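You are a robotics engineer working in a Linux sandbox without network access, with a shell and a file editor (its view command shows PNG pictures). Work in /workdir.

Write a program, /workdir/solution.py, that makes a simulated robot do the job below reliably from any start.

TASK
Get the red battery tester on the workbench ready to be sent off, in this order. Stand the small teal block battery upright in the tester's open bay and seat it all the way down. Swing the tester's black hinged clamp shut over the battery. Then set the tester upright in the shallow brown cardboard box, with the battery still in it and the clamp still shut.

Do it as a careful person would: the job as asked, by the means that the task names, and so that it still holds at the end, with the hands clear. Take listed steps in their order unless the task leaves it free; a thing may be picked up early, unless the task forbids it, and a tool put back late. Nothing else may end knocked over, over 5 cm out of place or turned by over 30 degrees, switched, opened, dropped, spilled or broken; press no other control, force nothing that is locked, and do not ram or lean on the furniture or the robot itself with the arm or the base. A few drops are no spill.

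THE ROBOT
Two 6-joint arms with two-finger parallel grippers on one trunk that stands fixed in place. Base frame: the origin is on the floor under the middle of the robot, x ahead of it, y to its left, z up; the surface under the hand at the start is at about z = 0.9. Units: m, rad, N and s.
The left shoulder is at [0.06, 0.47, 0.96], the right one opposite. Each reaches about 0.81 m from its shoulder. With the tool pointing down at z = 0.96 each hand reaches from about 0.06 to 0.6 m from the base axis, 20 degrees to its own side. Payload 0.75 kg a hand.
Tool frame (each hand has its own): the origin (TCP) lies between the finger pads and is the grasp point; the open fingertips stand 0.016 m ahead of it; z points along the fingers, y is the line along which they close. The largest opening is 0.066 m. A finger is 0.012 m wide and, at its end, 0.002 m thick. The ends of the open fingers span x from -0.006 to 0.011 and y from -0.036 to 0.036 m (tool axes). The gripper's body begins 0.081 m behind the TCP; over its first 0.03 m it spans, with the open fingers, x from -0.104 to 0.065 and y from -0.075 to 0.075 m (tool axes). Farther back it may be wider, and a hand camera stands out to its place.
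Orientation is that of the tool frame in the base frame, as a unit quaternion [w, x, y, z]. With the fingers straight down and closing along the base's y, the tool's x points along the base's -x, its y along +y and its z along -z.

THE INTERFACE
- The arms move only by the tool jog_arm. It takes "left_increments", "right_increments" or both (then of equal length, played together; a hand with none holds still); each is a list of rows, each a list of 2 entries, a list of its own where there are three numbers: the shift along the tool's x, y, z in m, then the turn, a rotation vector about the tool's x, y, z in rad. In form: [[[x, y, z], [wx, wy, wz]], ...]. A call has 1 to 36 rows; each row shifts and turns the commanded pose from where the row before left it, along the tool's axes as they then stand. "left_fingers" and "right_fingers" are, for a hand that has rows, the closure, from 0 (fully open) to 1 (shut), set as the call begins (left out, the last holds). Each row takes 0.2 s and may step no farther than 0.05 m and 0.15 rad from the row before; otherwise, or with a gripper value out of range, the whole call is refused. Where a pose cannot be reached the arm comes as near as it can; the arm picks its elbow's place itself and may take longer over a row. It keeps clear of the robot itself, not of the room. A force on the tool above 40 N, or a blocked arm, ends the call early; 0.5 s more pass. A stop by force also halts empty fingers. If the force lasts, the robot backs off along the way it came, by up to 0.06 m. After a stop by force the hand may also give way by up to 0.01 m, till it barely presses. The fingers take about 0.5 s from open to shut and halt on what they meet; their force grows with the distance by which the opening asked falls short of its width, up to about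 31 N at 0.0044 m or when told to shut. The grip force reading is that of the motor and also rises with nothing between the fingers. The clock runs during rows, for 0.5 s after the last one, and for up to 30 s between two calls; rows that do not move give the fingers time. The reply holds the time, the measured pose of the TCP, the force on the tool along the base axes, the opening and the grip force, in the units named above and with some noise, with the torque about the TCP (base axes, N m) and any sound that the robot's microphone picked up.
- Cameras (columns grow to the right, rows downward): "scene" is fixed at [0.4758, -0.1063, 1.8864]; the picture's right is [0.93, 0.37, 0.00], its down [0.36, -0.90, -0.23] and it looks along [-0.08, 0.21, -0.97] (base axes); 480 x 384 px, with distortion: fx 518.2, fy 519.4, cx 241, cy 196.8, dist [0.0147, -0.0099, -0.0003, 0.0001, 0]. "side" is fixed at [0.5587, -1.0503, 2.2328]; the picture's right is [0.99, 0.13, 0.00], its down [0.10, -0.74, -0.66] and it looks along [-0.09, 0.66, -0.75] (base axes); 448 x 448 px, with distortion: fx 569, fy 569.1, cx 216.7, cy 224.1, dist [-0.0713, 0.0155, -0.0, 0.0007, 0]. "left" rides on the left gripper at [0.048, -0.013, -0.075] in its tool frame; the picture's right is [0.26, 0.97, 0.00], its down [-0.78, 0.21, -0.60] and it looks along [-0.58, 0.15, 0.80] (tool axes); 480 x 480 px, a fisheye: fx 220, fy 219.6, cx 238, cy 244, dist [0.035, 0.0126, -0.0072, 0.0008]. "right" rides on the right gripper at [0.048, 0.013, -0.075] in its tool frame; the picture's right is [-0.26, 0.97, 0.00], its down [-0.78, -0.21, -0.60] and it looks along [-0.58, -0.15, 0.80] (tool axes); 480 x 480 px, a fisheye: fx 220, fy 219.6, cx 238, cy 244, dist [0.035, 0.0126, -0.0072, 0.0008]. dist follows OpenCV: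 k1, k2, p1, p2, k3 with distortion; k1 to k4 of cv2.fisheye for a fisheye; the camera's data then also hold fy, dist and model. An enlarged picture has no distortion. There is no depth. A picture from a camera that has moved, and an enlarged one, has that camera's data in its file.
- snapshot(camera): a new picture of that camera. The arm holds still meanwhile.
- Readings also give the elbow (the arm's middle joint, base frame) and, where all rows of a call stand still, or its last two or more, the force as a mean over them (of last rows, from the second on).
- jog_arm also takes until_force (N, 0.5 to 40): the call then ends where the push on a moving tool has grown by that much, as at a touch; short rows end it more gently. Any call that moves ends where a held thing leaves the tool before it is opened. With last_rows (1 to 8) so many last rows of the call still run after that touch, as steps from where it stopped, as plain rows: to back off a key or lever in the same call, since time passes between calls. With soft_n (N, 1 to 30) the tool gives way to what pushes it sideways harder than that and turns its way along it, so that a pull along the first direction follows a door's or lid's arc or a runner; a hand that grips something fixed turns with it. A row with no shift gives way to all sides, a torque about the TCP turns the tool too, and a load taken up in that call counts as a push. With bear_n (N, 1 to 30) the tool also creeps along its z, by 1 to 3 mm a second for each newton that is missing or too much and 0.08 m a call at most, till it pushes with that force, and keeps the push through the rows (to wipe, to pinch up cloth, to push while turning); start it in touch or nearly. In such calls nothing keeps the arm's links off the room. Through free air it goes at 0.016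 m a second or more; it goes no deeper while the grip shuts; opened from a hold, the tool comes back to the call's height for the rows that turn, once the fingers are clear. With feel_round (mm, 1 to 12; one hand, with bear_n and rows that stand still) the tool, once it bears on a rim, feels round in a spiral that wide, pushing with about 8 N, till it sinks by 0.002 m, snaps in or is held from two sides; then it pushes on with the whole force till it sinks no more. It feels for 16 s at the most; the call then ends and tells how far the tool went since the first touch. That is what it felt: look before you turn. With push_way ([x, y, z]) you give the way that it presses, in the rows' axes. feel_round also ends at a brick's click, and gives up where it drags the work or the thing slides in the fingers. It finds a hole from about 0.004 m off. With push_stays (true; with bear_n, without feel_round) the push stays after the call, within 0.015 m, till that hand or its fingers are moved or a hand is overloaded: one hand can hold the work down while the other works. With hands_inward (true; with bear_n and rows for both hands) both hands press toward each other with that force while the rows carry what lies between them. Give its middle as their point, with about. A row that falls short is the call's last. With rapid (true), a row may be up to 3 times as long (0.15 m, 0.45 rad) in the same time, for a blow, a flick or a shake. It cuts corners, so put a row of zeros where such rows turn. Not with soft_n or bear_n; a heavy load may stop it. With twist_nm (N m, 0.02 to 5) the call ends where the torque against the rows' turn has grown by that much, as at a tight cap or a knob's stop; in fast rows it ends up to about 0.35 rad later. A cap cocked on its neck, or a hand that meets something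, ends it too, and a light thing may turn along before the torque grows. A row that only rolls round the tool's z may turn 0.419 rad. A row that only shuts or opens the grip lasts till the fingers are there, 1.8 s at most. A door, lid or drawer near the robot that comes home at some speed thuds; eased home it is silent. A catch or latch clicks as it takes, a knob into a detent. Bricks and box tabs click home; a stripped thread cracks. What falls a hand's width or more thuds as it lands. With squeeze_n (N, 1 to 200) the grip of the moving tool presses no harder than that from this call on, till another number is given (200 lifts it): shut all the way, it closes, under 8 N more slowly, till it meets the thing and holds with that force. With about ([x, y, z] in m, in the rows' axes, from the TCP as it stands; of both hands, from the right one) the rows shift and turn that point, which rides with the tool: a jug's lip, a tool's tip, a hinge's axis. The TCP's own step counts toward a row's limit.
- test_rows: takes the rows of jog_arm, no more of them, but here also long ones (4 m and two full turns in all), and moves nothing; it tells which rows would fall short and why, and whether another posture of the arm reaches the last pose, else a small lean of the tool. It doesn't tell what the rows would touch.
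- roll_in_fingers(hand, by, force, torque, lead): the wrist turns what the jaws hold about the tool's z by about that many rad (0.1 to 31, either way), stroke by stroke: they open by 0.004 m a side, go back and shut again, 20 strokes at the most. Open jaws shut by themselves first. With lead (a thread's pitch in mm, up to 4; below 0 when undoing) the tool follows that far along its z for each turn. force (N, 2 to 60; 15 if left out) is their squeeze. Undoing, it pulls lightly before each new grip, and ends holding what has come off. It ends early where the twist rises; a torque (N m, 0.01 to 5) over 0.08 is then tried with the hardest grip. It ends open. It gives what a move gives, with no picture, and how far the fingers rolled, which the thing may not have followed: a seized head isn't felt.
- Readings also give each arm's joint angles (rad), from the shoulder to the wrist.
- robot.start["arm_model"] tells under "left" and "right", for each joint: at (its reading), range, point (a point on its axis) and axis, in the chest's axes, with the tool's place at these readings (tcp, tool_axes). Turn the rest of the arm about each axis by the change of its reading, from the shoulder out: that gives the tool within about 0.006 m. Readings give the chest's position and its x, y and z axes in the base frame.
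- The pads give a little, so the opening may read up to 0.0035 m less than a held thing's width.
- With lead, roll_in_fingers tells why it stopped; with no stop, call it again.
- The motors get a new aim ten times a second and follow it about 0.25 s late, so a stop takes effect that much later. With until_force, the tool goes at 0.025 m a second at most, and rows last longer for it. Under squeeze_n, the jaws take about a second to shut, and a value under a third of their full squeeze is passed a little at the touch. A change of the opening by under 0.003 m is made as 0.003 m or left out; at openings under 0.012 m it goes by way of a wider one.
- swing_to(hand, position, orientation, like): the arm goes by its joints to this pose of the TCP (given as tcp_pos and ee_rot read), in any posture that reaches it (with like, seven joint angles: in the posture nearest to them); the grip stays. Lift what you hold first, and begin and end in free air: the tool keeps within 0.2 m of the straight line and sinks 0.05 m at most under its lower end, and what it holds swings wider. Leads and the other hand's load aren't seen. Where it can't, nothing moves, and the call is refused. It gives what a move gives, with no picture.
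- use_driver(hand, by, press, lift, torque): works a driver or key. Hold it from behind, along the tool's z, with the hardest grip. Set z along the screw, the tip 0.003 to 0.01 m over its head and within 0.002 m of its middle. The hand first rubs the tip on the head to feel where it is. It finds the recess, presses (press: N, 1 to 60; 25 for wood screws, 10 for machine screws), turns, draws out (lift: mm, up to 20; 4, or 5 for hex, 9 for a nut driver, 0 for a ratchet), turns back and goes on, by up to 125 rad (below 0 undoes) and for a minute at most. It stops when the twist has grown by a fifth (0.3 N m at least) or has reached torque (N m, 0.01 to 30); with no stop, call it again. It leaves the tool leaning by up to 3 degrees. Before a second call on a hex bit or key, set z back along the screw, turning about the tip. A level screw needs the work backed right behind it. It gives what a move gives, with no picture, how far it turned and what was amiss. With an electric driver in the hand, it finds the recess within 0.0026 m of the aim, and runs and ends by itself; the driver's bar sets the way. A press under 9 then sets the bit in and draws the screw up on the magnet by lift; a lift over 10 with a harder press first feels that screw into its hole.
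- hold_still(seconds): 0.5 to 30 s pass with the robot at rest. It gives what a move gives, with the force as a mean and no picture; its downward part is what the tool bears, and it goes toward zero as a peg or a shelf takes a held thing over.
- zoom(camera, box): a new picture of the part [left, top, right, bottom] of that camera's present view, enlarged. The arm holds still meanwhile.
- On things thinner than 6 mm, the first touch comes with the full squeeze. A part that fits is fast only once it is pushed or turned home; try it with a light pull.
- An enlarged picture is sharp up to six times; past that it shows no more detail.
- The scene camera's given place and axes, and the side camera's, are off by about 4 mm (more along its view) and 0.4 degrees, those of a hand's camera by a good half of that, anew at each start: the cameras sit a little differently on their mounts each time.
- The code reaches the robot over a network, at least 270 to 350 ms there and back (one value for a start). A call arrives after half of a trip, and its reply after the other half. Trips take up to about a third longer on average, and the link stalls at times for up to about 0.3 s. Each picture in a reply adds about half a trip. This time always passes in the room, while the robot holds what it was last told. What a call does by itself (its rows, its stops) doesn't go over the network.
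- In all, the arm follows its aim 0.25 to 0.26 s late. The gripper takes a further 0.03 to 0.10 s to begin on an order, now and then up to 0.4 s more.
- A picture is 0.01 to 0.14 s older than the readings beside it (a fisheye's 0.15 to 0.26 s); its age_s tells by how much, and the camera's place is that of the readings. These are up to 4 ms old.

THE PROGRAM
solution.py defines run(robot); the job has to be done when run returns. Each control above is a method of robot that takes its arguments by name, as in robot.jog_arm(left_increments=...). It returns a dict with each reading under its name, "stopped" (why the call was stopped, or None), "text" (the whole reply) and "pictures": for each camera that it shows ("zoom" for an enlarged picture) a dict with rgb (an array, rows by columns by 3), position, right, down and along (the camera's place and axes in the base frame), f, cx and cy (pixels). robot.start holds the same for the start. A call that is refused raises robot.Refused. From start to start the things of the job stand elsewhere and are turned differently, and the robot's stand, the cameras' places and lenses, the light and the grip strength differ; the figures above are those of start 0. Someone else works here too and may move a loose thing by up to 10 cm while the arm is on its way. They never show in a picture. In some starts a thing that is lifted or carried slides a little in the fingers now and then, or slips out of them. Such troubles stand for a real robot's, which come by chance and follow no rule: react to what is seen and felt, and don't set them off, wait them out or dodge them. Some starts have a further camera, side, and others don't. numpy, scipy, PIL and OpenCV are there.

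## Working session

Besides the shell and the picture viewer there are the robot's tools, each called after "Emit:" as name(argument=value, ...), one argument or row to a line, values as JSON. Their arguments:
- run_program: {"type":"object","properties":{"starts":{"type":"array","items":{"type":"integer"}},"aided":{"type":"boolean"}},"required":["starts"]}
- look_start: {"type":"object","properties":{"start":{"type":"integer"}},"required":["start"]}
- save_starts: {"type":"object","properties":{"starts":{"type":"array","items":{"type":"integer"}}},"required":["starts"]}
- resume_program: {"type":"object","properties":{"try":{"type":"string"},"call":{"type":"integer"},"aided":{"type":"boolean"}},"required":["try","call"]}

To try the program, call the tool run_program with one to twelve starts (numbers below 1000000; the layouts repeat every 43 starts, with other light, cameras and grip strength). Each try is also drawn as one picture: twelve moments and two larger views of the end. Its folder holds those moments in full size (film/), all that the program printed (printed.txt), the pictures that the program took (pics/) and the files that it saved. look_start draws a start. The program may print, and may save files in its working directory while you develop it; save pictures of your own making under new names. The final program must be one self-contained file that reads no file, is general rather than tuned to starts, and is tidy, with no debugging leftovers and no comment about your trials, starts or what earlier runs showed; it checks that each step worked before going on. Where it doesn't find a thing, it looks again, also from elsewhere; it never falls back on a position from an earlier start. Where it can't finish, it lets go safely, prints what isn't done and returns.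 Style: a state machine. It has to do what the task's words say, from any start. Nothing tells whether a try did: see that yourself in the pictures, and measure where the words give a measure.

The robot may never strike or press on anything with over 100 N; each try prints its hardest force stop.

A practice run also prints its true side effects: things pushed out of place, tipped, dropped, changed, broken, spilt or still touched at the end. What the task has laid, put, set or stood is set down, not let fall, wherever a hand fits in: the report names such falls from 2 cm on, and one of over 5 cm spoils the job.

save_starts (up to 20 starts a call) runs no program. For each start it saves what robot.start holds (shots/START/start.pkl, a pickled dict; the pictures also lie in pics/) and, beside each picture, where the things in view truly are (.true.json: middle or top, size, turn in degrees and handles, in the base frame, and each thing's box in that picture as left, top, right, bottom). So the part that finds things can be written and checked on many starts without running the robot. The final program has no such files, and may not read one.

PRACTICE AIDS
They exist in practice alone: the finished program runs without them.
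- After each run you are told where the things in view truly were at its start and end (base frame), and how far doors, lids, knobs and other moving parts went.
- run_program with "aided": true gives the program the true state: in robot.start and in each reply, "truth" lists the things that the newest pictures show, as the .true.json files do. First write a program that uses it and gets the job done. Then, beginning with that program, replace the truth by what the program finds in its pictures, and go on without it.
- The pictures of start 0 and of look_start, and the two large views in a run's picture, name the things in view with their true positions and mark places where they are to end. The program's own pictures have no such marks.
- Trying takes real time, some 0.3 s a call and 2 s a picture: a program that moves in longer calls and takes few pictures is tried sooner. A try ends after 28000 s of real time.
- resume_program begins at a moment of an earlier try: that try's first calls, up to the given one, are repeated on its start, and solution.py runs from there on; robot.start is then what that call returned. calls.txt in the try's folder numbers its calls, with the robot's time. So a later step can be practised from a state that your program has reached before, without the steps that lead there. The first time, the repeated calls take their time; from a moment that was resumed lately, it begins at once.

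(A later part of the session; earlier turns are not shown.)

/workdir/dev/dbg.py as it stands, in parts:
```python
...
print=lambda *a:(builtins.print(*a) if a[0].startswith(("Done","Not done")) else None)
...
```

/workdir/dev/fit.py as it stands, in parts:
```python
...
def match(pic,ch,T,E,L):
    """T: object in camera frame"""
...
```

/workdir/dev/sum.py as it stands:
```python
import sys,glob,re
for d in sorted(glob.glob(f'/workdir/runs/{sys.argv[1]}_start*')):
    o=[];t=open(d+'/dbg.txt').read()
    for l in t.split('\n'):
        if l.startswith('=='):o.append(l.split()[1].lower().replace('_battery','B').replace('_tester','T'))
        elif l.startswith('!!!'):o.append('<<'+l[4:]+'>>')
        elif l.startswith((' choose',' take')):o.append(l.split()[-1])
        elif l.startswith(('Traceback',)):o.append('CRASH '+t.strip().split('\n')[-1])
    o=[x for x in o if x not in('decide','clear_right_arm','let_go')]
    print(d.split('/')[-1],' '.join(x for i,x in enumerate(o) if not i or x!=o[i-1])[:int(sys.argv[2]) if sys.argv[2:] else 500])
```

Emit:
run_program(
  starts=[3001,3002,3003,3004,3005,3006,3007,3008,3009,3010,3011,3012],
  aided=true,
)

```text
start 3001: the program ran to its end; ended at 275 s after 145 calls; force stops 0; side effects: none; picture: runs/037_start3001/film.png
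truly, at the start (base frame, m): block battery middle [0.516, 0.17, 0.924], turned -166.0 degrees; battery tester bay top [0.602, 0.26, 0.93], turned 173.0 degrees; battery tester contact clamp middle [0.642, 0.256, 1.016], turned to 115.0 degrees (shut 0.0, open 115.0); battery tester middle [0.581, 0.297, 0.939], turned -97.0 degrees; ornament box top [0.492, -0.028, 0.904], turned 178.0 degrees; empty can middle [0.4, -0.45, 0.961], turned -90.0 degrees; battery tester test button middle [0.555, 0.266, 0.938], slid to -0.0 (shut 0.0, open 0.004); ornament box middle [0.492, -0.028, 0.93], turned 178.0 degrees; pool water tester read button middle [0.537, 0.45, 0.943], slid to -0.0 (shut 0.0, open 0.004)
truly, at the end (base frame, m): block battery middle [0.583, -0.009, 0.958], turned 55.0 degrees; battery tester bay top [0.583, -0.01, 0.934], turned -33.0 degrees; battery tester contact clamp middle [0.587, -0.012, 0.988], turned to 1.1 degrees (shut 0.0, open 115.0); battery tester middle [0.585, -0.052, 0.943], turned 57.0 degrees; ornament box top [0.492, -0.028, 0.904], turned 178.0 degrees; empty can middle [0.4, -0.45, 0.961], turned -90.0 degrees; ornament box middle [0.492, -0.028, 0.93], turned 178.0 degrees; pool water tester read button middle [0.537, 0.45, 0.943], slid to -0.0 (shut 0.0, open 0.004)
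truly, parts that move: battery tester contact clamp turns from 0 (shut) to 115 (open) degrees: 115 at the start, 0.7 to 115 on the way, 1.1 at the end; battery tester test button slides from 0 (shut) to 4 (open) mm: -0 at the start, -0 to -0 on the way, -0 at the end; pool water tester read button slides from 0 (shut) to 4 (open) mm: -0 at the start, -0 to -0 on the way, -0 at the end; pool water tester light cap turns from 0 (shut) to 110 (open) degrees: -0 at the start, -0 to -0 on the way, -0 at the end; battery drawer slides from 0 (shut) to 400 (open) mm: 0 at the start, 0 to 0 on the way, 0 at the end; pool test drawer slides from 0 (shut) to 400 (open) mm: 0 at the start, 0 to 0 on the way, 0 at the end; date label printer power switch turns from 0 (shut) to 36 (open) degrees: -0 at the start, -0 to -0 on the way, -0 at the end; date label printer print button slides from 0 (shut) to 4 (open) mm: -0 at the start, -0 to -0 on the way, -0 at the end
Done.

start 3002: the program ran to its end; ended at 231 s after 115 calls; force stops 0; side effects: none; picture: runs/037_start3002/film.png
truly, at the start (base frame, m): block battery middle [0.595, 0.084, 0.924], turned -138.0 degrees; battery tester bay top [0.464, 0.117, 0.93], turned -114.0 degrees; battery tester contact clamp middle [0.48, 0.154, 1.016], turned to 115.0 degrees (shut 0.0, open 115.0); battery tester middle [0.423, 0.108, 0.939], turned -24.0 degrees; ornament box top [0.55, -0.15, 0.904], turned -180.0 degrees; battery tester test button middle [0.445, 0.074, 0.938], slid to -0.0 (shut 0.0, open 0.004); ornament box middle [0.55, -0.15, 0.93], turned -180.0 degrees; pool water tester read button middle [0.587, 0.35, 0.943], slid to -0.0 (shut 0.0, open 0.004)
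truly, at the end (base frame, m): block battery middle [0.471, -0.125, 0.958], turned 41.0 degrees; battery tester bay top [0.472, -0.126, 0.934], turned -49.0 degrees; battery tester contact clamp middle [0.475, -0.129, 0.988], turned to 1.2 degrees (shut 0.0, open 115.0); battery tester middle [0.463, -0.167, 0.943], turned 41.0 degrees; ornament box top [0.55, -0.15, 0.904], turned -180.0 degrees; empty can middle [0.45, -0.55, 0.961], turned -90.0 degrees; pool water tester read button middle [0.587, 0.35, 0.943], slid to -0.0 (shut 0.0, open 0.004); battery tester test button middle [0.503, -0.161, 0.942], slid to -0.0 (shut 0.0, open 0.004)
truly, parts that move: battery tester contact clamp turns from 0 (shut) to 115 (open) degrees: 115 at the start, 1.2 to 115 on the way, 1.2 at the end; battery tester test button slides from 0 (shut) to 4 (open) mm: -0 at the start, -0 to -0 on the way, -0 at the end; pool water tester read button slides from 0 (shut) to 4 (open) mm: -0 at the start, -0 to -0 on the way, -0 at the end; battery drawer slides from 0 (shut) to 400 (open) mm: 0 at the start, 0 to 0 on the way, 0 at the end; pool water tester light cap turns from 0 (shut) to 110 (open) degrees: -0 at the start, -0 to -0 on the way, -0 at the end; pool test drawer slides from 0 (shut) to 400 (open) mm: 0 at the start, 0 to 0 on the way, 0 at the end; date label printer power switch turns from 0 (shut) to 36 (open) degrees: -0 at the start, -0 to -0 on the way, -0 at the end; date label printer print button slides from 0 (shut) to 4 (open) mm: -0 at the start, -0 to -0 on the way, -0 at the end
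Done.

start 3003: the program ran to its end; ended at 257 s after 131 calls; force stops 0; side effects: none; picture: runs/037_start3003/film.png
truly, at the start (base frame, m): block battery middle [0.414, 0.372, 0.924], turned 149.0 degrees; battery tester bay top [0.369, 0.114, 0.93], turned 98.0 degrees; battery tester contact clamp middle [0.375, 0.075, 1.016], turned to 115.0 degrees (shut 0.0, open 115.0); battery tester middle [0.399, 0.144, 0.939], turned -172.0 degrees; ornament box top [0.468, -0.081, 0.904], turned 180.0 degrees; empty can middle [0.4, -0.5, 0.961], turned -90.0 degrees; battery tester test button middle [0.362, 0.161, 0.938], slid to -0.0 (shut 0.0, open 0.004); pool water tester read button middle [0.537, 0.4, 0.943], slid to -0.0 (shut 0.0, open 0.004); ornament box middle [0.468, -0.081, 0.93], turned 180.0 degrees; pool water tester light cap middle [0.637, 0.4, 0.973], turned to -0.0 degrees (shut 0.0, open 110.0)
truly, at the end (base frame, m): block battery middle [0.417, -0.1, 0.958], turned -1.0 degrees; battery tester bay top [0.417, -0.101, 0.934], turned -89.0 degrees; battery tester contact clamp middle [0.417, -0.106, 0.988], turned to 1.2 degrees (shut 0.0, open 115.0); battery tester middle [0.384, -0.126, 0.943], turned 1.0 degrees; ornament box top [0.468, -0.081, 0.904], turned 180.0 degrees; empty can middle [0.4, -0.5, 0.961], turned -90.0 degrees; pool water tester read button middle [0.537, 0.4, 0.943], slid to -0.0 (shut 0.0, open 0.004); battery tester test button middle [0.418, -0.148, 0.942], slid to -0.0 (shut 0.0, open 0.004); ornament box middle [0.468, -0.081, 0.93], turned 180.0 degrees; pool water tester light cap middle [0.637, 0.4, 0.973], turned to -0.0 degrees (shut 0.0, open 110.0); pool water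 tester middle [0.6, 0.4, 0.922], turned -90.0 degrees
truly, parts that move: battery tester contact clamp turns from 0 (shut) to 115 (open) degrees: 115 at the start, 0.8 to 115 on the way, 1.2 at the end; battery tester test button slides from 0 (shut) to 4 (open) mm: -0 at the start, -0 to -0 on the way, -0 at the end; pool water tester read button slides from 0 (shut) to 4 (open) mm: -0 at the start, -0 to -0 on the way, -0 at the end; pool water tester light cap turns from 0 (shut) to 110 (open) degrees: -0 at the start, -0 to -0 on the way, -0 at the end; battery drawer slides from 0 (shut) to 400 (open) mm: 0 at the start, 0 to 0 on the way, 0 at the end; pool test drawer slides from 0 (shut) to 400 (open) mm: 0 at the start, 0 to 0 on the way, 0 at the end; date label printer print button slides from 0 (shut) to 4 (open) mm: -0 at the start, -0 to -0 on the way, -0 at the end
Done.

start 3004: the program ran to its end; ended at 208 s after 115 calls; force stops 0; side effects: none; picture: runs/037_start3004/film.png
truly, at the start (base frame, m): block battery middle [0.386, 0.363, 0.924], turned -38.0 degrees; battery tester bay top [0.535, 0.09, 0.93], turned 111.0 degrees; battery tester contact clamp middle [0.549, 0.052, 1.016], turned to 115.0 degrees (shut 0.0, open 115.0); battery tester middle [0.558, 0.125, 0.939], turned -159.0 degrees; ornament box top [0.5, -0.1, 0.904], turned -180.0 degrees; empty can middle [0.4, -0.5, 0.961], turned -90.0 degrees; battery tester test button middle [0.518, 0.134, 0.938], slid to -0.0 (shut 0.0, open 0.004); pool water tester read button middle [0.537, 0.4, 0.943], slid to -0.0 (shut 0.0, open 0.004); pool water tester middle [0.6, 0.4, 0.922], turned -90.0 degrees; pool water tester light cap middle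 [0.637, 0.4, 0.973], turned to -0.0 degrees (shut 0.0, open 110.0)
truly, at the end (base frame, m): block battery middle [0.433, -0.07, 0.958], turned 50.0 degrees; battery tester bay top [0.435, -0.072, 0.934], turned -41.0 degrees; battery tester contact clamp middle [0.439, -0.075, 0.988], turned to 1.2 degrees (shut 0.0, open 115.0); battery tester middle [0.432, -0.114, 0.943], turned 49.0 degrees; ornament box top [0.5, -0.1, 0.904], turned -180.0 degrees; empty can middle [0.4, -0.5, 0.961], turned -90.0 degrees; pool water tester read button middle [0.537, 0.4, 0.943], slid to -0.0 (shut 0.0, open 0.004); battery tester test button middle [0.471, -0.102, 0.942], slid to -0.0 (shut 0.0, open 0.004); pool water tester light cap middle [0.637, 0.4, 0.973], turned to -0.0 degrees (shut 0.0, open 110.0); pool water tester middle [0.6, 0.4, 0.922], turned -90.0 degrees; ornament box middle [0.5, -0.1, 0.93], turned -180.0 degrees
truly, parts that move: battery tester contact clamp turns from 0 (shut) to 115 (open) degrees: 115 at the start, 1.2 to 115 on the way, 1.2 at the end; battery tester test button slides from 0 (shut) to 4 (open) mm: -0 at the start, -0 to -0 on the way, -0 at the end; pool water tester read button slides from 0 (shut) to 4 (open) mm: -0 at the start, -0 to -0 on the way, -0 at the end; pool water tester light cap turns from 0 (shut) to 110 (open) degrees: -0 at the start, -0 to -0 on the way, -0 at the end; battery drawer slides from 0 (shut) to 400 (open) mm: 0 at the start, 0 to 0 on the way, 0 at the end; pool test drawer slides from 0 (shut) to 400 (open) mm: 0 at the start, 0 to 0 on the way, 0 at the end; date label printer power switch turns from 0 (shut) to 36 (open) degrees: -0 at the start, -0 to -0 on the way, -0 at the end; date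 label printer print button slides from 0 (shut) to 4 (open) mm: -0 at the start, -0 to -0 on the way, -0 at the end
Done.

start 3005: the program ran to its end; ended at 192 s after 115 calls; force stops 0; side effects: none; picture: runs/037_start3005/film.png
truly, at the start (base frame, m): block battery middle [0.391, 0.236, 0.924], turned 104.0 degrees; battery tester bay top [0.536, 0.057, 0.93], turned 126.0 degrees; battery tester contact clamp middle [0.56, 0.024, 1.016], turned to 115.0 degrees (shut 0.0, open 115.0); battery tester middle [0.549, 0.097, 0.939], turned -144.0 degrees; ornament box top [0.55, -0.15, 0.904], turned 180.0 degrees; battery tester test button middle [0.509, 0.094, 0.938], slid to -0.0 (shut 0.0, open 0.004); ornament box middle [0.55, -0.15, 0.93], turned 180.0 degrees; pool water tester read button middle [0.587, 0.35, 0.943], slid to -0.0 (shut 0.0, open 0.004)
truly, at the end (base frame, m): block battery middle [0.472, -0.128, 0.958], turned 40.0 degrees; battery tester bay top [0.473, -0.128, 0.934], turned -51.0 degrees; battery tester contact clamp middle [0.476, -0.132, 0.988], turned to 1.1 degrees (shut 0.0, open 115.0); battery tester middle [0.463, -0.169, 0.943], turned 39.0 degrees; ornament box top [0.55, -0.15, 0.904], turned 180.0 degrees; empty can middle [0.45, -0.55, 0.961], turned -90.0 degrees; pool water tester read button middle [0.587, 0.35, 0.943], slid to -0.0 (shut 0.0, open 0.004); battery tester test button middle [0.503, -0.165, 0.942], slid to -0.0 (shut 0.0, open 0.004)
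truly, parts that move: battery tester contact clamp turns from 0 (shut) to 115 (open) degrees: 115 at the start, 1.1 to 115 on the way, 1.1 at the end; battery tester test button slides from 0 (shut) to 4 (open) mm: -0 at the start, -0 to -0 on the way, -0 at the end; pool water tester read button slides from 0 (shut) to 4 (open) mm: -0 at the start, -0 to -0 on the way, -0 at the end; pool water tester light cap turns from 0 (shut) to 110 (open) degrees: -0 at the start, -0 to -0 on the way, -0 at the end; battery drawer slides from 0 (shut) to 400 (open) mm: 0 at the start, 0 to 0 on the way, 0 at the end; pool test drawer slides from 0 (shut) to 400 (open) mm: 0 at the start, 0 to 0 on the way, 0 at the end; date label printer power switch turns from 0 (shut) to 36 (open) degrees: -0 at the start, -0 to -0 on the way, -0 at the end; date label printer print button slides from 0 (shut) to 4 (open) mm: -0 at the start, -0 to -0 on the way, -0 at the end
Done.

start 3006: the program ran to its end; ended at 302 s after 156 calls; force stops 0; side effects: none; picture: runs/037_start3006/film.png
truly, at the start (base frame, m): block battery middle [0.548, 0.267, 0.924], turned 45.0 degrees; battery tester bay top [0.59, 0.104, 0.93], turned -140.0 degrees; battery tester contact clamp middle [0.621, 0.13, 1.016], turned to 115.0 degrees (shut 0.0, open 115.0); battery tester middle [0.549, 0.114, 0.939], turned -50.0 degrees; ornament box top [0.529, -0.136, 0.904], turned -3.0 degrees; ornament box middle [0.529, -0.136, 0.93], turned -3.0 degrees; battery tester test button middle [0.554, 0.074, 0.938], slid to -0.0 (shut 0.0, open 0.004); pool water tester read button middle [0.587, 0.35, 0.943], slid to -0.0 (shut 0.0, open 0.004); pool water tester middle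 [0.65, 0.35, 0.922], turned -90.0 degrees
truly, at the end (base frame, m): block battery middle [0.466, -0.107, 0.958], turned 47.0 degrees; battery tester bay top [0.466, -0.107, 0.934], turned -43.0 degrees; battery tester contact clamp middle [0.469, -0.111, 0.988], turned to 1.1 degrees (shut 0.0, open 115.0); battery tester middle [0.461, -0.149, 0.943], turned 47.0 degrees; ornament box top [0.529, -0.136, 0.904], turned -3.0 degrees; empty can middle [0.45, -0.55, 0.961], turned -90.0 degrees; pool water tester read button middle [0.587, 0.35, 0.943], slid to -0.0 (shut 0.0, open 0.004); battery tester test button middle [0.5, -0.139, 0.942], slid to -0.0 (shut 0.0, open 0.004)
truly, parts that move: battery tester contact clamp turns from 0 (shut) to 115 (open) degrees: 115 at the start, 1.1 to 115 on the way, 1.1 at the end; battery tester test button slides from 0 (shut) to 4 (open) mm: -0 at the start, -0 to -0 on the way, -0 at the end; pool water tester read button slides from 0 (shut) to 4 (open) mm: -0 at the start, -0 to -0 on the way, -0 at the end; pool water tester light cap turns from 0 (shut) to 110 (open) degrees: -0 at the start, -0 to -0 on the way, -0 at the end; battery drawer slides from 0 (shut) to 400 (open) mm: 0 at the start, 0 to 0 on the way, 0 at the end; pool test drawer slides from 0 (shut) to 400 (open) mm: 0 at the start, 0 to 0 on the way, 0 at the end; bulb drawer slides from 0 (shut) to 400 (open) mm: 0 at the start, 0 to 0 on the way, 0 at the end; date label printer power switch turns from 0 (shut) to 36 (open) degrees: -0 at the start, -0 to -0 on the way, -0 at the end
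Done.

start 3007: the program ran to its end; ended at 396 s after 204 calls; force stops 0; side effects: none; picture: runs/037_start3007/film.png
truly, at the start (base frame, m): block battery middle [0.463, 0.317, 0.924], turned 18.0 degrees; battery tester bay top [0.608, 0.266, 0.93], turned 4.0 degrees; battery tester contact clamp middle [0.568, 0.263, 1.016], turned to 115.0 degrees (shut 0.0, open 115.0); battery tester middle [0.635, 0.234, 0.939], turned 94.0 degrees; ornament box top [0.497, -0.008, 0.904], turned 175.0 degrees; empty can middle [0.45, -0.5, 0.961], turned -90.0 degrees; pool water tester read button middle [0.587, 0.4, 0.943], slid to -0.0 (shut 0.0, open 0.004); battery tester test button middle [0.655, 0.269, 0.938], slid to -0.0 (shut 0.0, open 0.004); pool water tester middle [0.65, 0.4, 0.922], turned -90.0 degrees; pool water tester light cap middle [0.687, 0.4, 0.973], turned to -0.0 degrees (shut 0.0, open 110.0); test vial middle [0.73, 0.28, 0.931], turned -180.0 degrees; battery drawer middle [0.547, 0.3, 0.742], slid to 0.0 (shut 0.0, open 0.4); ornament box middle [0.497, -0.008, 0.93], turned 175.0 degrees
truly, at the end (base frame, m): block battery middle [0.592, 0.021, 0.958], turned 64.0 degrees; battery tester bay top [0.589, 0.021, 0.934], turned -25.0 degrees; battery tester contact clamp middle [0.593, 0.019, 0.988], turned to 1.0 degrees (shut 0.0, open 115.0); battery tester middle [0.597, -0.02, 0.943], turned 65.0 degrees; ornament box top [0.497, -0.008, 0.904], turned 175.0 degrees; empty can middle [0.45, -0.5, 0.961], turned -90.0 degrees; ornament box middle [0.497, -0.008, 0.93], turned 175.0 degrees; pool water tester read button middle [0.587, 0.4, 0.943], slid to -0.0 (shut 0.0, open 0.004)
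truly, parts that move: battery tester contact clamp turns from 0 (shut) to 115 (open) degrees: 115 at the start, 1 to 115 on the way, 1 at the end; pool water tester read button slides from 0 (shut) to 4 (open) mm: -0 at the start, -0 to -0 on the way, -0 at the end; battery tester test button slides from 0 (shut) to 4 (open) mm: -0 at the start, -0 to -0 on the way, -0 at the end; pool water tester light cap turns from 0 (shut) to 110 (open) degrees: -0 at the start, -0 to -0 on the way, -0 at the end; battery drawer slides from 0 (shut) to 400 (open) mm: 0 at the start, 0 to 0 on the way, 0 at the end; pool test drawer slides from 0 (shut) to 400 (open) mm: 0 at the start, 0 to 0 on the way, 0 at the end; date label printer power switch turns from 0 (shut) to 36 (open) degrees: -0 at the start, -0 to -0 on the way, -0 at the end
Done.

start 3008: the program ran to its end; ended at 253 s after 134 calls; force stops 0; side effects: none; picture: runs/037_start3008/film.png
truly, at the start (base frame, m): block battery middle [0.488, 0.339, 0.924], turned 82.0 degrees; battery tester bay top [0.401, 0.086, 0.93], turned 95.0 degrees; battery tester contact clamp middle [0.404, 0.046, 1.016], turned to 115.0 degrees (shut 0.0, open 115.0); battery tester middle [0.433, 0.114, 0.939], turned -175.0 degrees; ornament box top [0.55, -0.1, 0.904], turned -180.0 degrees; battery tester test button middle [0.397, 0.133, 0.938], slid to -0.0 (shut 0.0, open 0.004); ornament box middle [0.55, -0.1, 0.93], turned -180.0 degrees; pool water tester read button middle [0.587, 0.4, 0.943], slid to -0.0 (shut 0.0, open 0.004)
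truly, at the end (base frame, m): block battery middle [0.48, -0.073, 0.958], turned 50.0 degrees; battery tester bay top [0.483, -0.075, 0.934], turned -40.0 degrees; battery tester contact clamp middle [0.486, -0.078, 0.988], turned to 1.3 degrees (shut 0.0, open 115.0); battery tester middle [0.48, -0.117, 0.943], turned 50.0 degrees; ornament box top [0.55, -0.1, 0.904], turned -180.0 degrees; empty can middle [0.45, -0.5, 0.961], turned -90.0 degrees; pool water tester read button middle [0.587, 0.4, 0.943], slid to -0.0 (shut 0.0, open 0.004); battery tester test button middle [0.518, -0.105, 0.942], slid to -0.0 (shut 0.0, open 0.004)
truly, parts that move: battery tester contact clamp turns from 0 (shut) to 115 (open) degrees: 115 at the start, 1.3 to 115 on the way, 1.3 at the end; battery tester test button slides from 0 (shut) to 4 (open) mm: -0 at the start, -0 to -0 on the way, -0 at the end; pool water tester read button slides from 0 (shut) to 4 (open) mm: -0 at the start, -0 to -0 on the way, -0 at the end; pool water tester light cap turns from 0 (shut) to 110 (open) degrees: -0 at the start, -0 to -0 on the way, -0 at the end; battery drawer slides from 0 (shut) to 400 (open) mm: 0 at the start, 0 to 0 on the way, 0 at the end; pool test drawer slides from 0 (shut) to 400 (open) mm: 0 at the start, 0 to 0 on the way, 0 at the end; date label printer power switch turns from 0 (shut) to 36 (open) degrees: -0 at the start, -0 to -0 on the way, -0 at the end; date label printer print button slides from 0 (shut) to 4 (open) mm: -0 at the start, -0 to -0 on the way, -0 at the end
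Done.

start 3009: the program ran to its end; ended at 299 s after 156 calls; force stops 2, the hardest at 40 N; side effects: none; picture: runs/037_start3009/film.png
truly, at the start (base frame, m): block battery middle [0.398, 0.193, 0.924], turned -159.0 degrees; battery tester bay top [0.499, 0.158, 0.93], turned -7.0 degrees; battery tester contact clamp middle [0.46, 0.163, 1.016], turned to 115.0 degrees (shut 0.0, open 115.0); battery tester middle [0.52, 0.121, 0.939], turned 83.0 degrees; ornament box top [0.55, -0.15, 0.904], turned 180.0 degrees; battery tester test button middle [0.546, 0.152, 0.938], slid to -0.0 (shut 0.0, open 0.004); ornament box middle [0.55, -0.15, 0.93], turned 180.0 degrees; pool water tester read button middle [0.587, 0.35, 0.943], slid to -0.0 (shut 0.0, open 0.004)
truly, at the end (base frame, m): block battery middle [0.478, -0.116, 0.958], turned 49.0 degrees; battery tester bay top [0.478, -0.117, 0.934], turned -41.0 degrees; battery tester contact clamp middle [0.482, -0.12, 0.988], turned to 1.2 degrees (shut 0.0, open 115.0); battery tester middle [0.474, -0.159, 0.943], turned 49.0 degrees; ornament box top [0.55, -0.15, 0.904], turned 180.0 degrees; empty can middle [0.45, -0.55, 0.961], turned -90.0 degrees; pool water tester read button middle [0.587, 0.35, 0.943], slid to -0.0 (shut 0.0, open 0.004)
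truly, parts that move: battery tester contact clamp turns from 0 (shut) to 115 (open) degrees: 115 at the start, 1.2 to 115 on the way, 1.2 at the end; battery tester test button slides from 0 (shut) to 4 (open) mm: -0 at the start, -0 to -0 on the way, -0 at the end; pool water tester read button slides from 0 (shut) to 4 (open) mm: -0 at the start, -0 to -0 on the way, -0 at the end; pool water tester light cap turns from 0 (shut) to 110 (open) degrees: -0 at the start, -0 to -0 on the way, -0 at the end; battery drawer slides from 0 (shut) to 400 (open) mm: 0 at the start, 0 to 0 on the way, 0 at the end; pool test drawer slides from 0 (shut) to 400 (open) mm: 0 at the start, 0 to 0 on the way, 0 at the end; date label printer power switch turns from 0 (shut) to 36 (open) degrees: -0 at the start, -0 to -0 on the way, -0 at the end; date label printer print button slides from 0 (shut) to 4 (open) mm: -0 at the start, -0 to -0 on the way, -0 at the end
Done.

start 3010: the program ran to its end; ended at 293 s after 153 calls; force stops 0; side effects: none; picture: runs/037_start3010/film.png
truly, at the start (base frame, m): block battery middle [0.361, 0.215, 0.924], turned -178.0 degrees; battery tester bay top [0.589, 0.142, 0.93], turned -117.0 degrees; battery tester contact clamp middle [0.607, 0.177, 1.016], turned to 115.0 degrees (shut 0.0, open 115.0); battery tester middle [0.547, 0.135, 0.939], turned -27.0 degrees; ornament box top [0.5, -0.1, 0.904], turned -180.0 degrees; empty can middle [0.4, -0.5, 0.961], turned -90.0 degrees; battery tester test button middle [0.567, 0.1, 0.938], slid to -0.0 (shut 0.0, open 0.004); pool water tester read button middle [0.537, 0.4, 0.943], slid to -0.0 (shut 0.0, open 0.004); pool water tester middle [0.6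, 0.4, 0.922], turned -90.0 degrees; pool water tester light cap middle [0.637, 0.4, 0.973], turned to -0.0 degrees (shut 0.0, open 110.0); ornament box middle [0.5, -0.1, 0.93], turned -180.0 degrees
truly, at the end (base frame, m): block battery middle [0.44, -0.072, 0.958], turned 52.0 degrees; battery tester bay top [0.436, -0.072, 0.934], turned -37.0 degrees; battery tester contact clamp middle [0.44, -0.075, 0.988], turned to 1.0 degrees (shut 0.0, open 115.0); battery tester middle [0.436, -0.114, 0.943], turned 53.0 degrees; ornament box top [0.5, -0.1, 0.904], turned -180.0 degrees; empty can middle [0.4, -0.5, 0.961], turned -90.0 degrees; pool water tester read button middle [0.537, 0.4, 0.943], slid to -0.0 (shut 0.0, open 0.004); battery tester test button middle [0.474, -0.1, 0.942], slid to -0.0 (shut 0.0, open 0.004); ornament box middle [0.5, -0.1, 0.93], turned -180.0 degrees
truly, parts that move: battery tester contact clamp turns from 0 (shut) to 115 (open) degrees: 115 at the start, 0.7 to 115 on the way, 1 at the end; battery tester test button slides from 0 (shut) to 4 (open) mm: -0 at the start, -0 to -0 on the way, -0 at the end; pool water tester read button slides from 0 (shut) to 4 (open) mm: -0 at the start, -0 to -0 on the way, -0 at the end; pool water tester light cap turns from 0 (shut) to 110 (open) degrees: -0 at the start, -0 to -0 on the way, -0 at the end; battery drawer slides from 0 (shut) to 400 (open) mm: 0 at the start, 0 to 0 on the way, 0 at the end; pool test drawer slides from 0 (shut) to 400 (open) mm: 0 at the start, 0 to 0 on the way, 0 at the end; date label printer power switch turns from 0 (shut) to 36 (open) degrees: -0 at the start, -0 to -0 on the way, -0 at the end; date label printer print button slides from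 0 (shut) to 4 (open) mm: -0 at the start, -0 to -0 on the way, -0 at the end
Done.

start 3011: the program ran to its end; ended at 313 s after 157 calls; force stops 1, the hardest at 40 N; side effects: none; picture: runs/037_start3011/film.png
truly, at the start (base frame, m): block battery middle [0.455, 0.323, 0.924], turned -139.0 degrees; battery tester bay top [0.61, 0.199, 0.93], turned -54.0 degrees; battery tester contact clamp middle [0.586, 0.232, 1.016], turned to 115.0 degrees (shut 0.0, open 115.0); battery tester middle [0.597, 0.159, 0.939], turned 36.0 degrees; ornament box top [0.58, -0.096, 0.904], turned -177.0 degrees; empty can middle [0.4, -0.5, 0.961], turned -90.0 degrees; pool water tester read button middle [0.537, 0.4, 0.943], slid to -0.0 (shut 0.0, open 0.004); pool water tester light cap middle [0.637, 0.4, 0.973], turned to -0.0 degrees (shut 0.0, open 110.0); pool water tester middle [0.6, 0.4, 0.922], turned -90.0 degrees; battery tester test button middle [0.637, 0.161, 0.938], slid to -0.0 (shut 0.0, open 0.004); test vial middle [0.68, 0.28, 0.931], turned -180.0 degrees; battery drawer middle [0.497, 0.3, 0.742], slid to 0.0 (shut 0.0, open 0.4)
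truly, at the end (base frame, m): block battery middle [0.511, -0.073, 0.958], turned 52.0 degrees; battery tester bay top [0.512, -0.073, 0.934], turned -38.0 degrees; battery tester contact clamp middle [0.516, -0.076, 0.988], turned to 1.1 degrees (shut 0.0, open 115.0); battery tester middle [0.511, -0.115, 0.943], turned 52.0 degrees; ornament box top [0.58, -0.096, 0.904], turned -177.0 degrees; empty can middle [0.4, -0.5, 0.961], turned -90.0 degrees; pool water tester read button middle [0.537, 0.4, 0.943], slid to -0.0 (shut 0.0, open 0.004); pool water tester light cap middle [0.637, 0.4, 0.973], turned to -0.0 degrees (shut 0.0, open 110.0); pool water tester middle [0.6, 0.4, 0.922], turned -90.0 degrees; battery tester test button middle [0.549, -0.102, 0.942], slid to -0.0 (shut 0.0, open 0.004)
truly, parts that move: battery tester contact clamp turns from 0 (shut) to 115 (open) degrees: 115 at the start, 1.1 to 115 on the way, 1.1 at the end; pool water tester read button slides from 0 (shut) to 4 (open) mm: -0 at the start, -0 to -0 on the way, -0 at the end; pool water tester light cap turns from 0 (shut) to 110 (open) degrees: -0 at the start, -0 to -0 on the way, -0 at the end; battery tester test button slides from 0 (shut) to 4 (open) mm: -0 at the start, -0 to -0 on the way, -0 at the end; battery drawer slides from 0 (shut) to 400 (open) mm: 0 at the start, 0 to 0 on the way, 0 at the end; pool test drawer slides from 0 (shut) to 400 (open) mm: 0 at the start, 0 to 0 on the way, 0 at the end; bulb drawer slides from 0 (shut) to 400 (open) mm: 0 at the start, 0 to 0 on the way, 0 at the end; date label printer power switch turns from 0 (shut) to 36 (open) degrees: -0 at the start, -0 to -0 on the way, -0 at the end
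Done.

start 3012: the program ran to its end; ended at 222 s after 114 calls; force stops 0; side effects: none; picture: runs/037_start3012/film.png
truly, at the start (base frame, m): block battery middle [0.536, 0.21, 0.924], turned -145.0 degrees; battery tester bay top [0.572, 0.148, 0.93], turned -80.0 degrees; battery tester contact clamp middle [0.565, 0.188, 1.016], turned to 115.0 degrees (shut 0.0, open 115.0); battery tester middle [0.543, 0.118, 0.939], turned 10.0 degrees; ornament box top [0.5, -0.1, 0.904], turned 180.0 degrees; ornament box middle [0.5, -0.1, 0.93], turned 180.0 degrees; battery tester test button middle [0.58, 0.102, 0.938], slid to -0.0 (shut 0.0, open 0.004); pool water tester read button middle [0.537, 0.4, 0.943], slid to -0.0 (shut 0.0, open 0.004); pool water tester light cap middle [0.637, 0.4, 0.973], turned to -0.0 degrees (shut 0.0, open 110.0); pool water tester middle [0.6, 0.4, 0.922], turned -90.0 degrees; test vial middle [0.68, 0.28, 0.931], turned 180.0 degrees
truly, at the end (base frame, m): block battery middle [0.431, -0.078, 0.958], turned 49.0 degrees; battery tester bay top [0.431, -0.079, 0.934], turned -40.0 degrees; battery tester contact clamp middle [0.435, -0.082, 0.988], turned to 1.1 degrees (shut 0.0, open 115.0); battery tester middle [0.429, -0.121, 0.943], turned 50.0 degrees; ornament box top [0.5, -0.1, 0.904], turned 180.0 degrees; empty can middle [0.4, -0.5, 0.961], turned -90.0 degrees; pool water tester read button middle [0.537, 0.4, 0.943], slid to -0.0 (shut 0.0, open 0.004); battery tester test button middle [0.467, -0.109, 0.942], slid to -0.0 (shut 0.0, open 0.004); ornament box middle [0.5, -0.1, 0.93], turned 180.0 degrees; pool water tester light cap middle [0.637, 0.4, 0.973], turned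 to -0.0 degrees (shut 0.0, open 110.0)
truly, parts that move: battery tester contact clamp turns from 0 (shut) to 115 (open) degrees: 115 at the start, 1.1 to 115 on the way, 1.1 at the end; battery tester test button slides from 0 (shut) to 4 (open) mm: -0 at the start, -0 to -0 on the way, -0 at the end; pool water tester read button slides from 0 (shut) to 4 (open) mm: -0 at the start, -0 to -0 on the way, -0 at the end; pool water tester light cap turns from 0 (shut) to 110 (open) degrees: -0 at the start, -0 to -0 on the way, -0 at the end; battery drawer slides from 0 (shut) to 400 (open) mm: 0 at the start, 0 to 0 on the way, 0 at the end; pool test drawer slides from 0 (shut) to 400 (open) mm: 0 at the start, 0 to 0 on the way, 0 at the end; date label printer power switch turns from 0 (shut) to 36 (open) degrees: -0 at the start, -0 to -0 on the way, -0 at the end; date label printer print button slides from 0 (shut) to 4 (open) mm: -0 at the start, -0 to -0 on the way, -0 at the end
Done.
```

```bash
cd /workdir; python3 dev/sum.py 037 330; for s in 3009 3011; do echo "--- $s"; grep -n -B9 -A4 'stopped in row' runs/037_start$s/dbg.txt | grep -v '!!!' | cut -c1-250; done
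```

```text
037_start3001 survey takeB h90t25 seatB inspect shut_clamp h40t45 inspect shift h90t15 <<the arm stopped short (stopped in row 10 (left hand): the held thing left the tool; the commanded pose is now the measured one)>> survey shift h90t5 inspect takeT h-90t53P boxT inspect withdraw
037_start3002 survey shift h-90t50P inspect takeB h90t25 seatB inspect shut_clamp h-0t45 inspect takeT h-90t50P boxT inspect withdraw
037_start3003 survey shift h-0t-30 takeB h90t30 seatB inspect shut_clamp h180t45 inspect shift h90t-0 inspect takeT h-90t50P boxT inspect withdraw
037_start3004 survey takeB h90t30 seatB inspect shut_clamp h140t45 inspect shift h90t25 inspect takeT h-90t50P boxT inspect withdraw
037_start3005 survey shift h90t20 inspect takeB h90t25 seatB inspect shut_clamp h180t45 inspect takeT h-90t50P boxT inspect withdraw
037_start3006 survey shift h-0t50 <<the tester has moved>> survey shift h-0t50 inspect shift h-0t10 takeB h90t15 seatB inspect shut_clamp h-0t30 inspect takeT h-90t47P boxT inspect withdraw
037_start3007 survey shift h-90t50P inspect shift h90t-30 takeB h90t15 <<the tester has been moved>> survey shift h-90t50P inspect takeB h90t15 seatB inspect shut_clamp h180t15 inspect takeT h-90t47P boxT <<the arm stopped short (stopped in row 7 (left hand): the held thing left the tool; the commanded pose is now the measured one)>> survey t
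037_start3008 survey shift h-0t40 takeB h90t25 seatB inspect shut_clamp h180t45 inspect shift h90t-0 inspect takeT h-90t50P boxT inspect withdraw
037_start3009 survey shift h-90t50P inspect <<the arm stopped short (stopped in row 14 (left hand): the arm was blocked; the commanded pose is now the measured one)>> survey shift h-0t-30 takeB h90t25 seatB inspect shut_clamp h180t45 inspect takeT h-90t53P boxT <<the arm stopped short (stopped in row 1 (left hand): the force on the tool passe
037_start3010 survey takeB h-0t30 seatB inspect shut_clamp h-0t45 inspect shift h-0t45 inspect takeT h-90t47P <<the tester has slid in the fingers>> survey takeT h-90t47P boxT inspect withdraw
037_start3011 survey shift h-0t50 inspect takeB h90t30 seatB <<the tester has been moved>> survey takeB h90t35 seatB inspect shut_clamp h-0t30 inspect takeT h-90t47P boxT <<the arm stopped short (stopped in row 2 (left hand): the force on the tool passed its limit at 40 N (the readings are from after the stop); the commanded pose is now the m
037_start3012 survey shift h-90t50P inspect takeB h90t25 seatB inspect shut_clamp h-0t45 inspect takeT h-90t50P boxT inspect withdraw
--- 3009
44- lower (389,278,58.7 y-150 l129.7)
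45-   .30 t57 n2 p[390 278 71] e[0 -0 -1] q[-11 -6]17 s238 F5 op24/29 t[462 269 51]120/0 a[398 193 24]-159/0 cl115  
46-   .31 t58 n2 p[389 279 67] e[0 1 1] q[-11 -6]14 s240 F5 op24/29 t[462 271 48]120/0 a[398 193 24]-159/0 cl115  
47-   .32 t60 n2 p[389 278 63] e[0 0 -1] q[-8 -7]13 s241 F4 op24/29 t[462 270 43]120/0 a[398 193 24]-159/0 cl115  
48-   .33 t61 n2 p[389 278 59] e[0 -0 1] q[-9 -9]15 s242 F4 op24/29 t[462 269 40]120/0 a[398 193 24]-159/0 cl115  
49-   .34 t62 n2 p[390 277 59] e[1 -1 3] q[-14 -10]11 s243 F11 op24/28 t[463 269 40]119/1 a[398 193 24]-159/0 cl115  
50-   .35 t64 n4 p[390 278 58] e[1 -0 2] q[-13 -7]5 s244 F6 op46/0 t[463 269 39]119/0 a[398 193 24]-159/0 cl115  
51-   .36 t66 n8 p[357 259 100] e[1 0 1] q[23 7]2 s230 F10 op46/0 t[463 269 39]119/0 a[398 193 24]-159/0 cl115  
52-== INSPECT T(452,275,0.0 y120 l0.0) B(388,199,0.0 y-160 l0.0) cl115 loadedFalse dq[1 -0 1 -3 -0 -0] off[-9 1 1]
53:   .37 t70 n27 p[296 302 134] e[-168 -42 -55] q[-1069 1391]2033 s333 F12 op66/0 t[463 269 39]119/0 a[398 193 24]-159/0 cl115 stopped in row 14 (left hand): the arm was blocked; the commanded pose is now the measured one ['the left upper arm leant 
54-   .38 t71 n0 p[294 302 127] e[-170 -41 -62] q[13 -1]18 s333 F12 op66/0 t[463 269 39]119/0 a[398 193 24]-159/0 cl115  ['the left upper arm leant on something, up to 27 N']
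56-== LET_GO T(452,275,0.0 y120 l0.0) B(388,199,0.0 y-160 l0.0) cl115 loadedFalse dq[1 -0 1 -3 -0 -0] off[-9 1 1]
57-== SURVEY T(452,275,0.0 y120 l0.0) B(388,199,0.0 y-160 l0.0) cl115 loadedFalse dq[1 -0 1 -3 -0 -0] off[-9 1 1]
58-   .39 t75 n15 p[366 261 283] e[0 -0 3] q[3 12]2 s48 F25 op66/0 t[463 269 39]119/0 a[398 193 24]-159/0 cl115  
59-   .41 t78 n8 p[366 261 280] e[0 -0 1] q[35 -2]6 s67 F23 op66/0 t[463 269 39]119/0 a[398 193 24]-159/0 cl115  
--
197-   .131 t248 n4 p[388 279 70] e[-1 0 -4] q[45 14]7 s241 F14 op24/29 t[462 270 50]119/1 a[423 287 65]119/1 cl1  
198-   best_fit #132 0.85 0.85 192 (450,276,10.8 y120 l0.7)
199-   tip in load [33.8 42.2 46.9] turn [-0 0 -0]
200-== BOX_TESTER T(452,275,0.0 y120 l0.0) BNone cl0 loadedTrue dq[1 0 -0 -3 -0 -0] off[-13 2 0]
201-   .133 t252 n7 p[387 280 153] e[-1 2 -0] q[41 19]7 s205 F12 op24/29 t[461 271 133]119/0 a[422 288 148]120/0 cl1  
202-   best_fit #134 0.86 0.86 196 (449,278,93.7 y120 l0.6)
203-   tip in load [33.8 41.7 46.8] turn [0 0 0]
204-   .135 t258 n22 p[453 -101 146] e[0 0 -6] q[17 15]9 s17 F39 op24/29 t[482 -166 125]49/1 a[485 -123 140]50/1 cl1  
205-   .136 t259 n3 p[455 -102 147] e[1 -1 -5] q[66 -14]21 s17 F37 op24/29 t[483 -167 127]49/0 a[486 -124 141]50/0 cl1  
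206:   .137 t260 n1 p[453 -102 140] e[-1 -1 -11] q[75 -5]19 s19 F22 op24/29 t[481 -167 120]49/1 a[483 -124 135]49/1 cl1 stopped in row 1 (left hand): the force on the tool passed its limit at 40 N (the readings are from after the stop); the commanded
207-   .138 t261 n0 p[452 -100 127] e[-1 1 -23] q[20 -14]31 s18 F40 op24/29 t[480 -164 105]49/3 a[483 -122 121]50/3 cl1  
209-== LET_GO T(452,275,0.0 y120 l0.0) BNone cl0 loadedTrue dq[1 0 -0 -3 -0 -0] off[-13 2 0]
210- lower (450,-98,62.8 y140 l126.8)
211:   .139 t263 n2 p[451 -100 89] e[1 -3 -34] q[101 -41]59 s27 F28 op24/29 t[479 -164 66]49/4 a[482 -122 82]49/4 cl1 stopped in row 2 (left hand): the force on the tool passed its limit at 40 N (the readings are from after the stop); the commanded p
212-   .140 t264 n0 p[450 -98 77] e[0 -1 -46] q[15 -4]22 s27 F28 op24/29 t[477 -161 52]49/6 a[481 -120 70]50/6 cl1  
214-== LET_GO T(452,275,0.0 y120 l0.0) BNone cl0 loadedTrue dq[1 0 -0 -3 -0 -0] off[-13 2 0]
215- lower (447,-93,62.8 y140 l126.8)
216-   .141 t265 n3 p[448 -94 63] e[1 -2 -10] q[55 -4]12 s50 F33 op24/29 t[475 -160 44]49/1 a[478 -117 58]49/1 cl1  
217-   .142 t267 n2 p[446 -93 63] e[-0 -1 4] q[49 -3]19 s53 F30 op24/29 t[474 -159 45]48/2 a[477 -116 59]49/2 cl1  
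--- 3011
203-   tip in load [33.7 42.4 45.7] turn [0 -0 -1]
204-   .133 t264 n4 p[297 273 74] e[-1 1 -1] q[23 5]9 s359 F14 op24/20 t[342 230 53]82/0 a[322 267 68]82/0 cl1  
205-   best_fit #134 0.86 0.86 179 (344,232,14.8 y82 l0.6)
206-   tip in load [33.8 42.2 45.7] turn [0 -0 -1]
207-== BOX_TESTER T(345,231,0.0 y82 l0.0) BNone cl0 loadedTrue dq[0 -0 -0 0 4 -5] off[14 5 1]
208-   .135 t267 n6 p[297 273 152] e[-0 1 -1] q[22 12]19 s306 F12 op24/20 t[343 231 131]82/0 a[322 268 146]82/0 cl1  
209-   best_fit #136 0.86 0.86 180 (344,233,92.9 y82 l0.3)
210-   tip in load [33.8 42.2 45.8] turn [0 -0 -1]
211-   .137 t273 n22 p[497 -52 144] e[7 3 -8] q[8 -5]20 s26 F35 op24/20 t[518 -112 124]53/1 a[518 -70 139]53/1 cl1  
212:   .138 t274 n2 p[491 -57 139] e[1 -2 -13] q[61 -17]18 s27 F5 op24/20 t[511 -117 120]52/1 a[511 -75 135]52/1 cl1 stopped in row 2 (left hand): the force on the tool passed its limit at 40 N (the readings are from after the stop); the commanded po
213-   .139 t275 n0 p[490 -57 127] e[0 -1 -25] q[19 -11]26 s26 F34 op24/20 t[510 -116 106]52/3 a[510 -74 122]52/3 cl1  
215-== LET_GO T(345,231,0.0 y82 l0.0) BNone cl0 loadedTrue dq[0 -0 -0 0 4 -5] off[14 5 1]
216- lower (488,-54,62.9 y143 l132.9)
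217-   .140 t277 n2 p[489 -56 103] e[1 -2 -20] q[65 5]13 s40 F36 op24/20 t[509 -116 82]52/2 a[509 -74 97]52/1 cl1  
218-   .141 t278 n2 p[488 -54 100] e[-0 0 0] q[61 10]12 s49 F36 op24/20 t[508 -114 80]52/0 a[508 -72 95]52/0 cl1  
```

```bash
cd /workdir; grep -l leant runs/*/dbg.txt; grep -h leant runs/*/dbg.txt | cut -c1-90,200-420 | head; cat > /tmp/f.py <<'E'
import re,glob,collections,numpy as np
B=collections.defaultdict(list);big=[]
for f in sorted(glob.glob('/workdir/runs/02[0-9]*/dbg.txt')+glob.glob('/workdir/runs/03*/dbg.txt')):
    for l in open(f):
        m=re.match(r'   \.(\d+) .* s(-?\d+) F(\d+) op(\d+)/(\d+)',l)
        if m:
            s,F,g=int(m[2]),int(m[3]),int(m[5]);B[(min(s//10*10,100),g>8)].append(F)
            if s>360:big.append((s,f.split('/')[-2],m[1]))
for k in sorted(B):print(k,len(B[k]),np.percentile(B[k],[50,90,99,100]).round())
print(sorted(big,reverse=True)[:12],len(big))
E
python3 /tmp/f.py; python3 - <<'E'
import pickle
st=pickle.load(open('/workdir/shots/0/start.pkl','rb'));print(st['arm_model']['left'])
E
ls runs/037_start3009/film runs/037_start3009/pics | head -40
```

```text
runs/016_start1/dbg.txt
runs/037_start3009/dbg.txt
   .47 t90 n8 p[581 490 171] e[-0 -9 4] q[-25 9] op66/0 t[656 145 39]6/0 a[455 323 24]-139
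   .48 t94 n19 p[245 145 281] e[0 -4 1] q[-4 -19] op66/0 t[656 145 39]6/0 a[455 323 24]-13
   .94 t177 n8 p[583 484 161] e[2 -21 -2] q[-23 21] op66/0 t[656 145 39]6/0 a[455 323 24]-m after the stop); the commanded pose is now the measured one ['the left forearm leant on something, up to 20 N', 'stops so far: 1, the hardest at 40 N', 'stopped in row 8 (left hand): the force on the tool passed its lim
   .37 t70 n27 p[296 302 134] e[-168 -42 -55] q[-1069 1391]2033 s333 F12 op66/0 t[463 269 now the measured one ['the left upper arm leant on something, up to 31 N', 'stopped in row 14 (left hand): the arm was blocked; the commanded pose is now the measured one']
   .38 t71 n0 p[294 302 127] e[-170 -41 -62] q[13 -1]18 s333 F12 op66/0 t[463 269 39]119/0
(0, False) 4 [34. 35. 35. 35.]
(0, True) 7 [33. 34. 35. 35.]
(10, False) 17 [32. 35. 38. 38.]
(10, True) 11 [31. 39. 40. 40.]
(20, False) 120 [28. 31. 33. 35.]
(20, True) 76 [28. 35. 38. 38.]
(30, False) 182 [25. 30. 32. 33.]
(30, True) 110 [22. 31. 35. 36.]
(40, False) 212 [24. 28. 31. 31.]
(40, True) 168 [20. 30. 34. 36.]
(50, False) 319 [22. 26. 28. 30.]
(50, True) 277 [13. 27. 31. 33.]
(60, False) 248 [20. 25. 27. 30.]
(60, True) 291 [11. 26. 29. 30.]
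(70, False) 402 [19. 24. 26. 27.]
(70, True) 190 [10. 23. 27. 28.]
(80, False) 145 [19. 23. 26. 28.]
(80, True) 115 [10. 23. 28. 29.]
(90, False) 133 [18. 23. 24. 24.]
(90, True) 151 [ 9. 20. 23. 23.]
(100, False) 1331 [11. 19. 22. 23.]
(100, True) 1197 [10. 18. 23. 27.]
[(366, '037_start3011', '131'), (366, '037_start3011', '130'), (363, '037_start3011', '128'), (362, '029_start14', '74'), (361, '029_start14', '73')] 5
{'at': [0.86376, 0.1384, 0.0, 1.01072, 0.00017, 2.00451, 0.86341], 'range': [[-3.05433, 3.05433], [-1.81514, 1.22173], [0.0, 0.0], [0.03491, 3.10669], [-3.05433, 3.05433], [-1.8326, 2.19911], [-3.05433, 3.05433]], 'point': [[0.06, 0.47, -0.048], [0.06, 0.47, 0.0], [0.06, 0.47, 0.0], [0.1252, 0.3937, 0.2889], [0.2437, 0.2549, 0.3708], [0.303, 0.1856, 0.4117], [0.3022, 0.1865, 0.307]], 'axis': [[0.0, 0.0, -1.0], [0.7603, 0.6495, 0.0], [0.0, 0.0, 0.0], [0.7603, 0.6495, 0.0], [-0.5926, 0.6937, -0.4093], [0.7604, 0.6495, -0.0002], [0.008, -0.0091, 0.9999]], 'slides': [False, False, False, False, False, False, False], 'tcp': [0.3015, 0.1874, 0.212], 'tool_axes': [[-1.0, -0.0003, 0.0072], [-0.0002, 1.0, 0.0091], [-0.0072, 0.0091, -0.9999]]}
runs/037_start3009/film:
00_0s.png
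01_16s.png
02_41s.png
03_60s.png
04_88s.png
05_109s.png
06_136s.png
07_157s.png
08_185s.png
09_217s.png
10_275s.png
11_299s.png

runs/037_start3009/pics:
000_left.json
000_left.png
000_right.json
000_right.png
000_scene.json
000_scene.png
000_side.json
000_side.png
003_left.json
003_left.png
006_left.json
006_left.png
007_scene.json
007_scene.png
008_side.json
008_side.png
011_zoom.json
011_zoom.png
012_left.json
012_left.png
015_left.json
015_left.png
018_zoom.json
018_zoom.png
019_left.json
```

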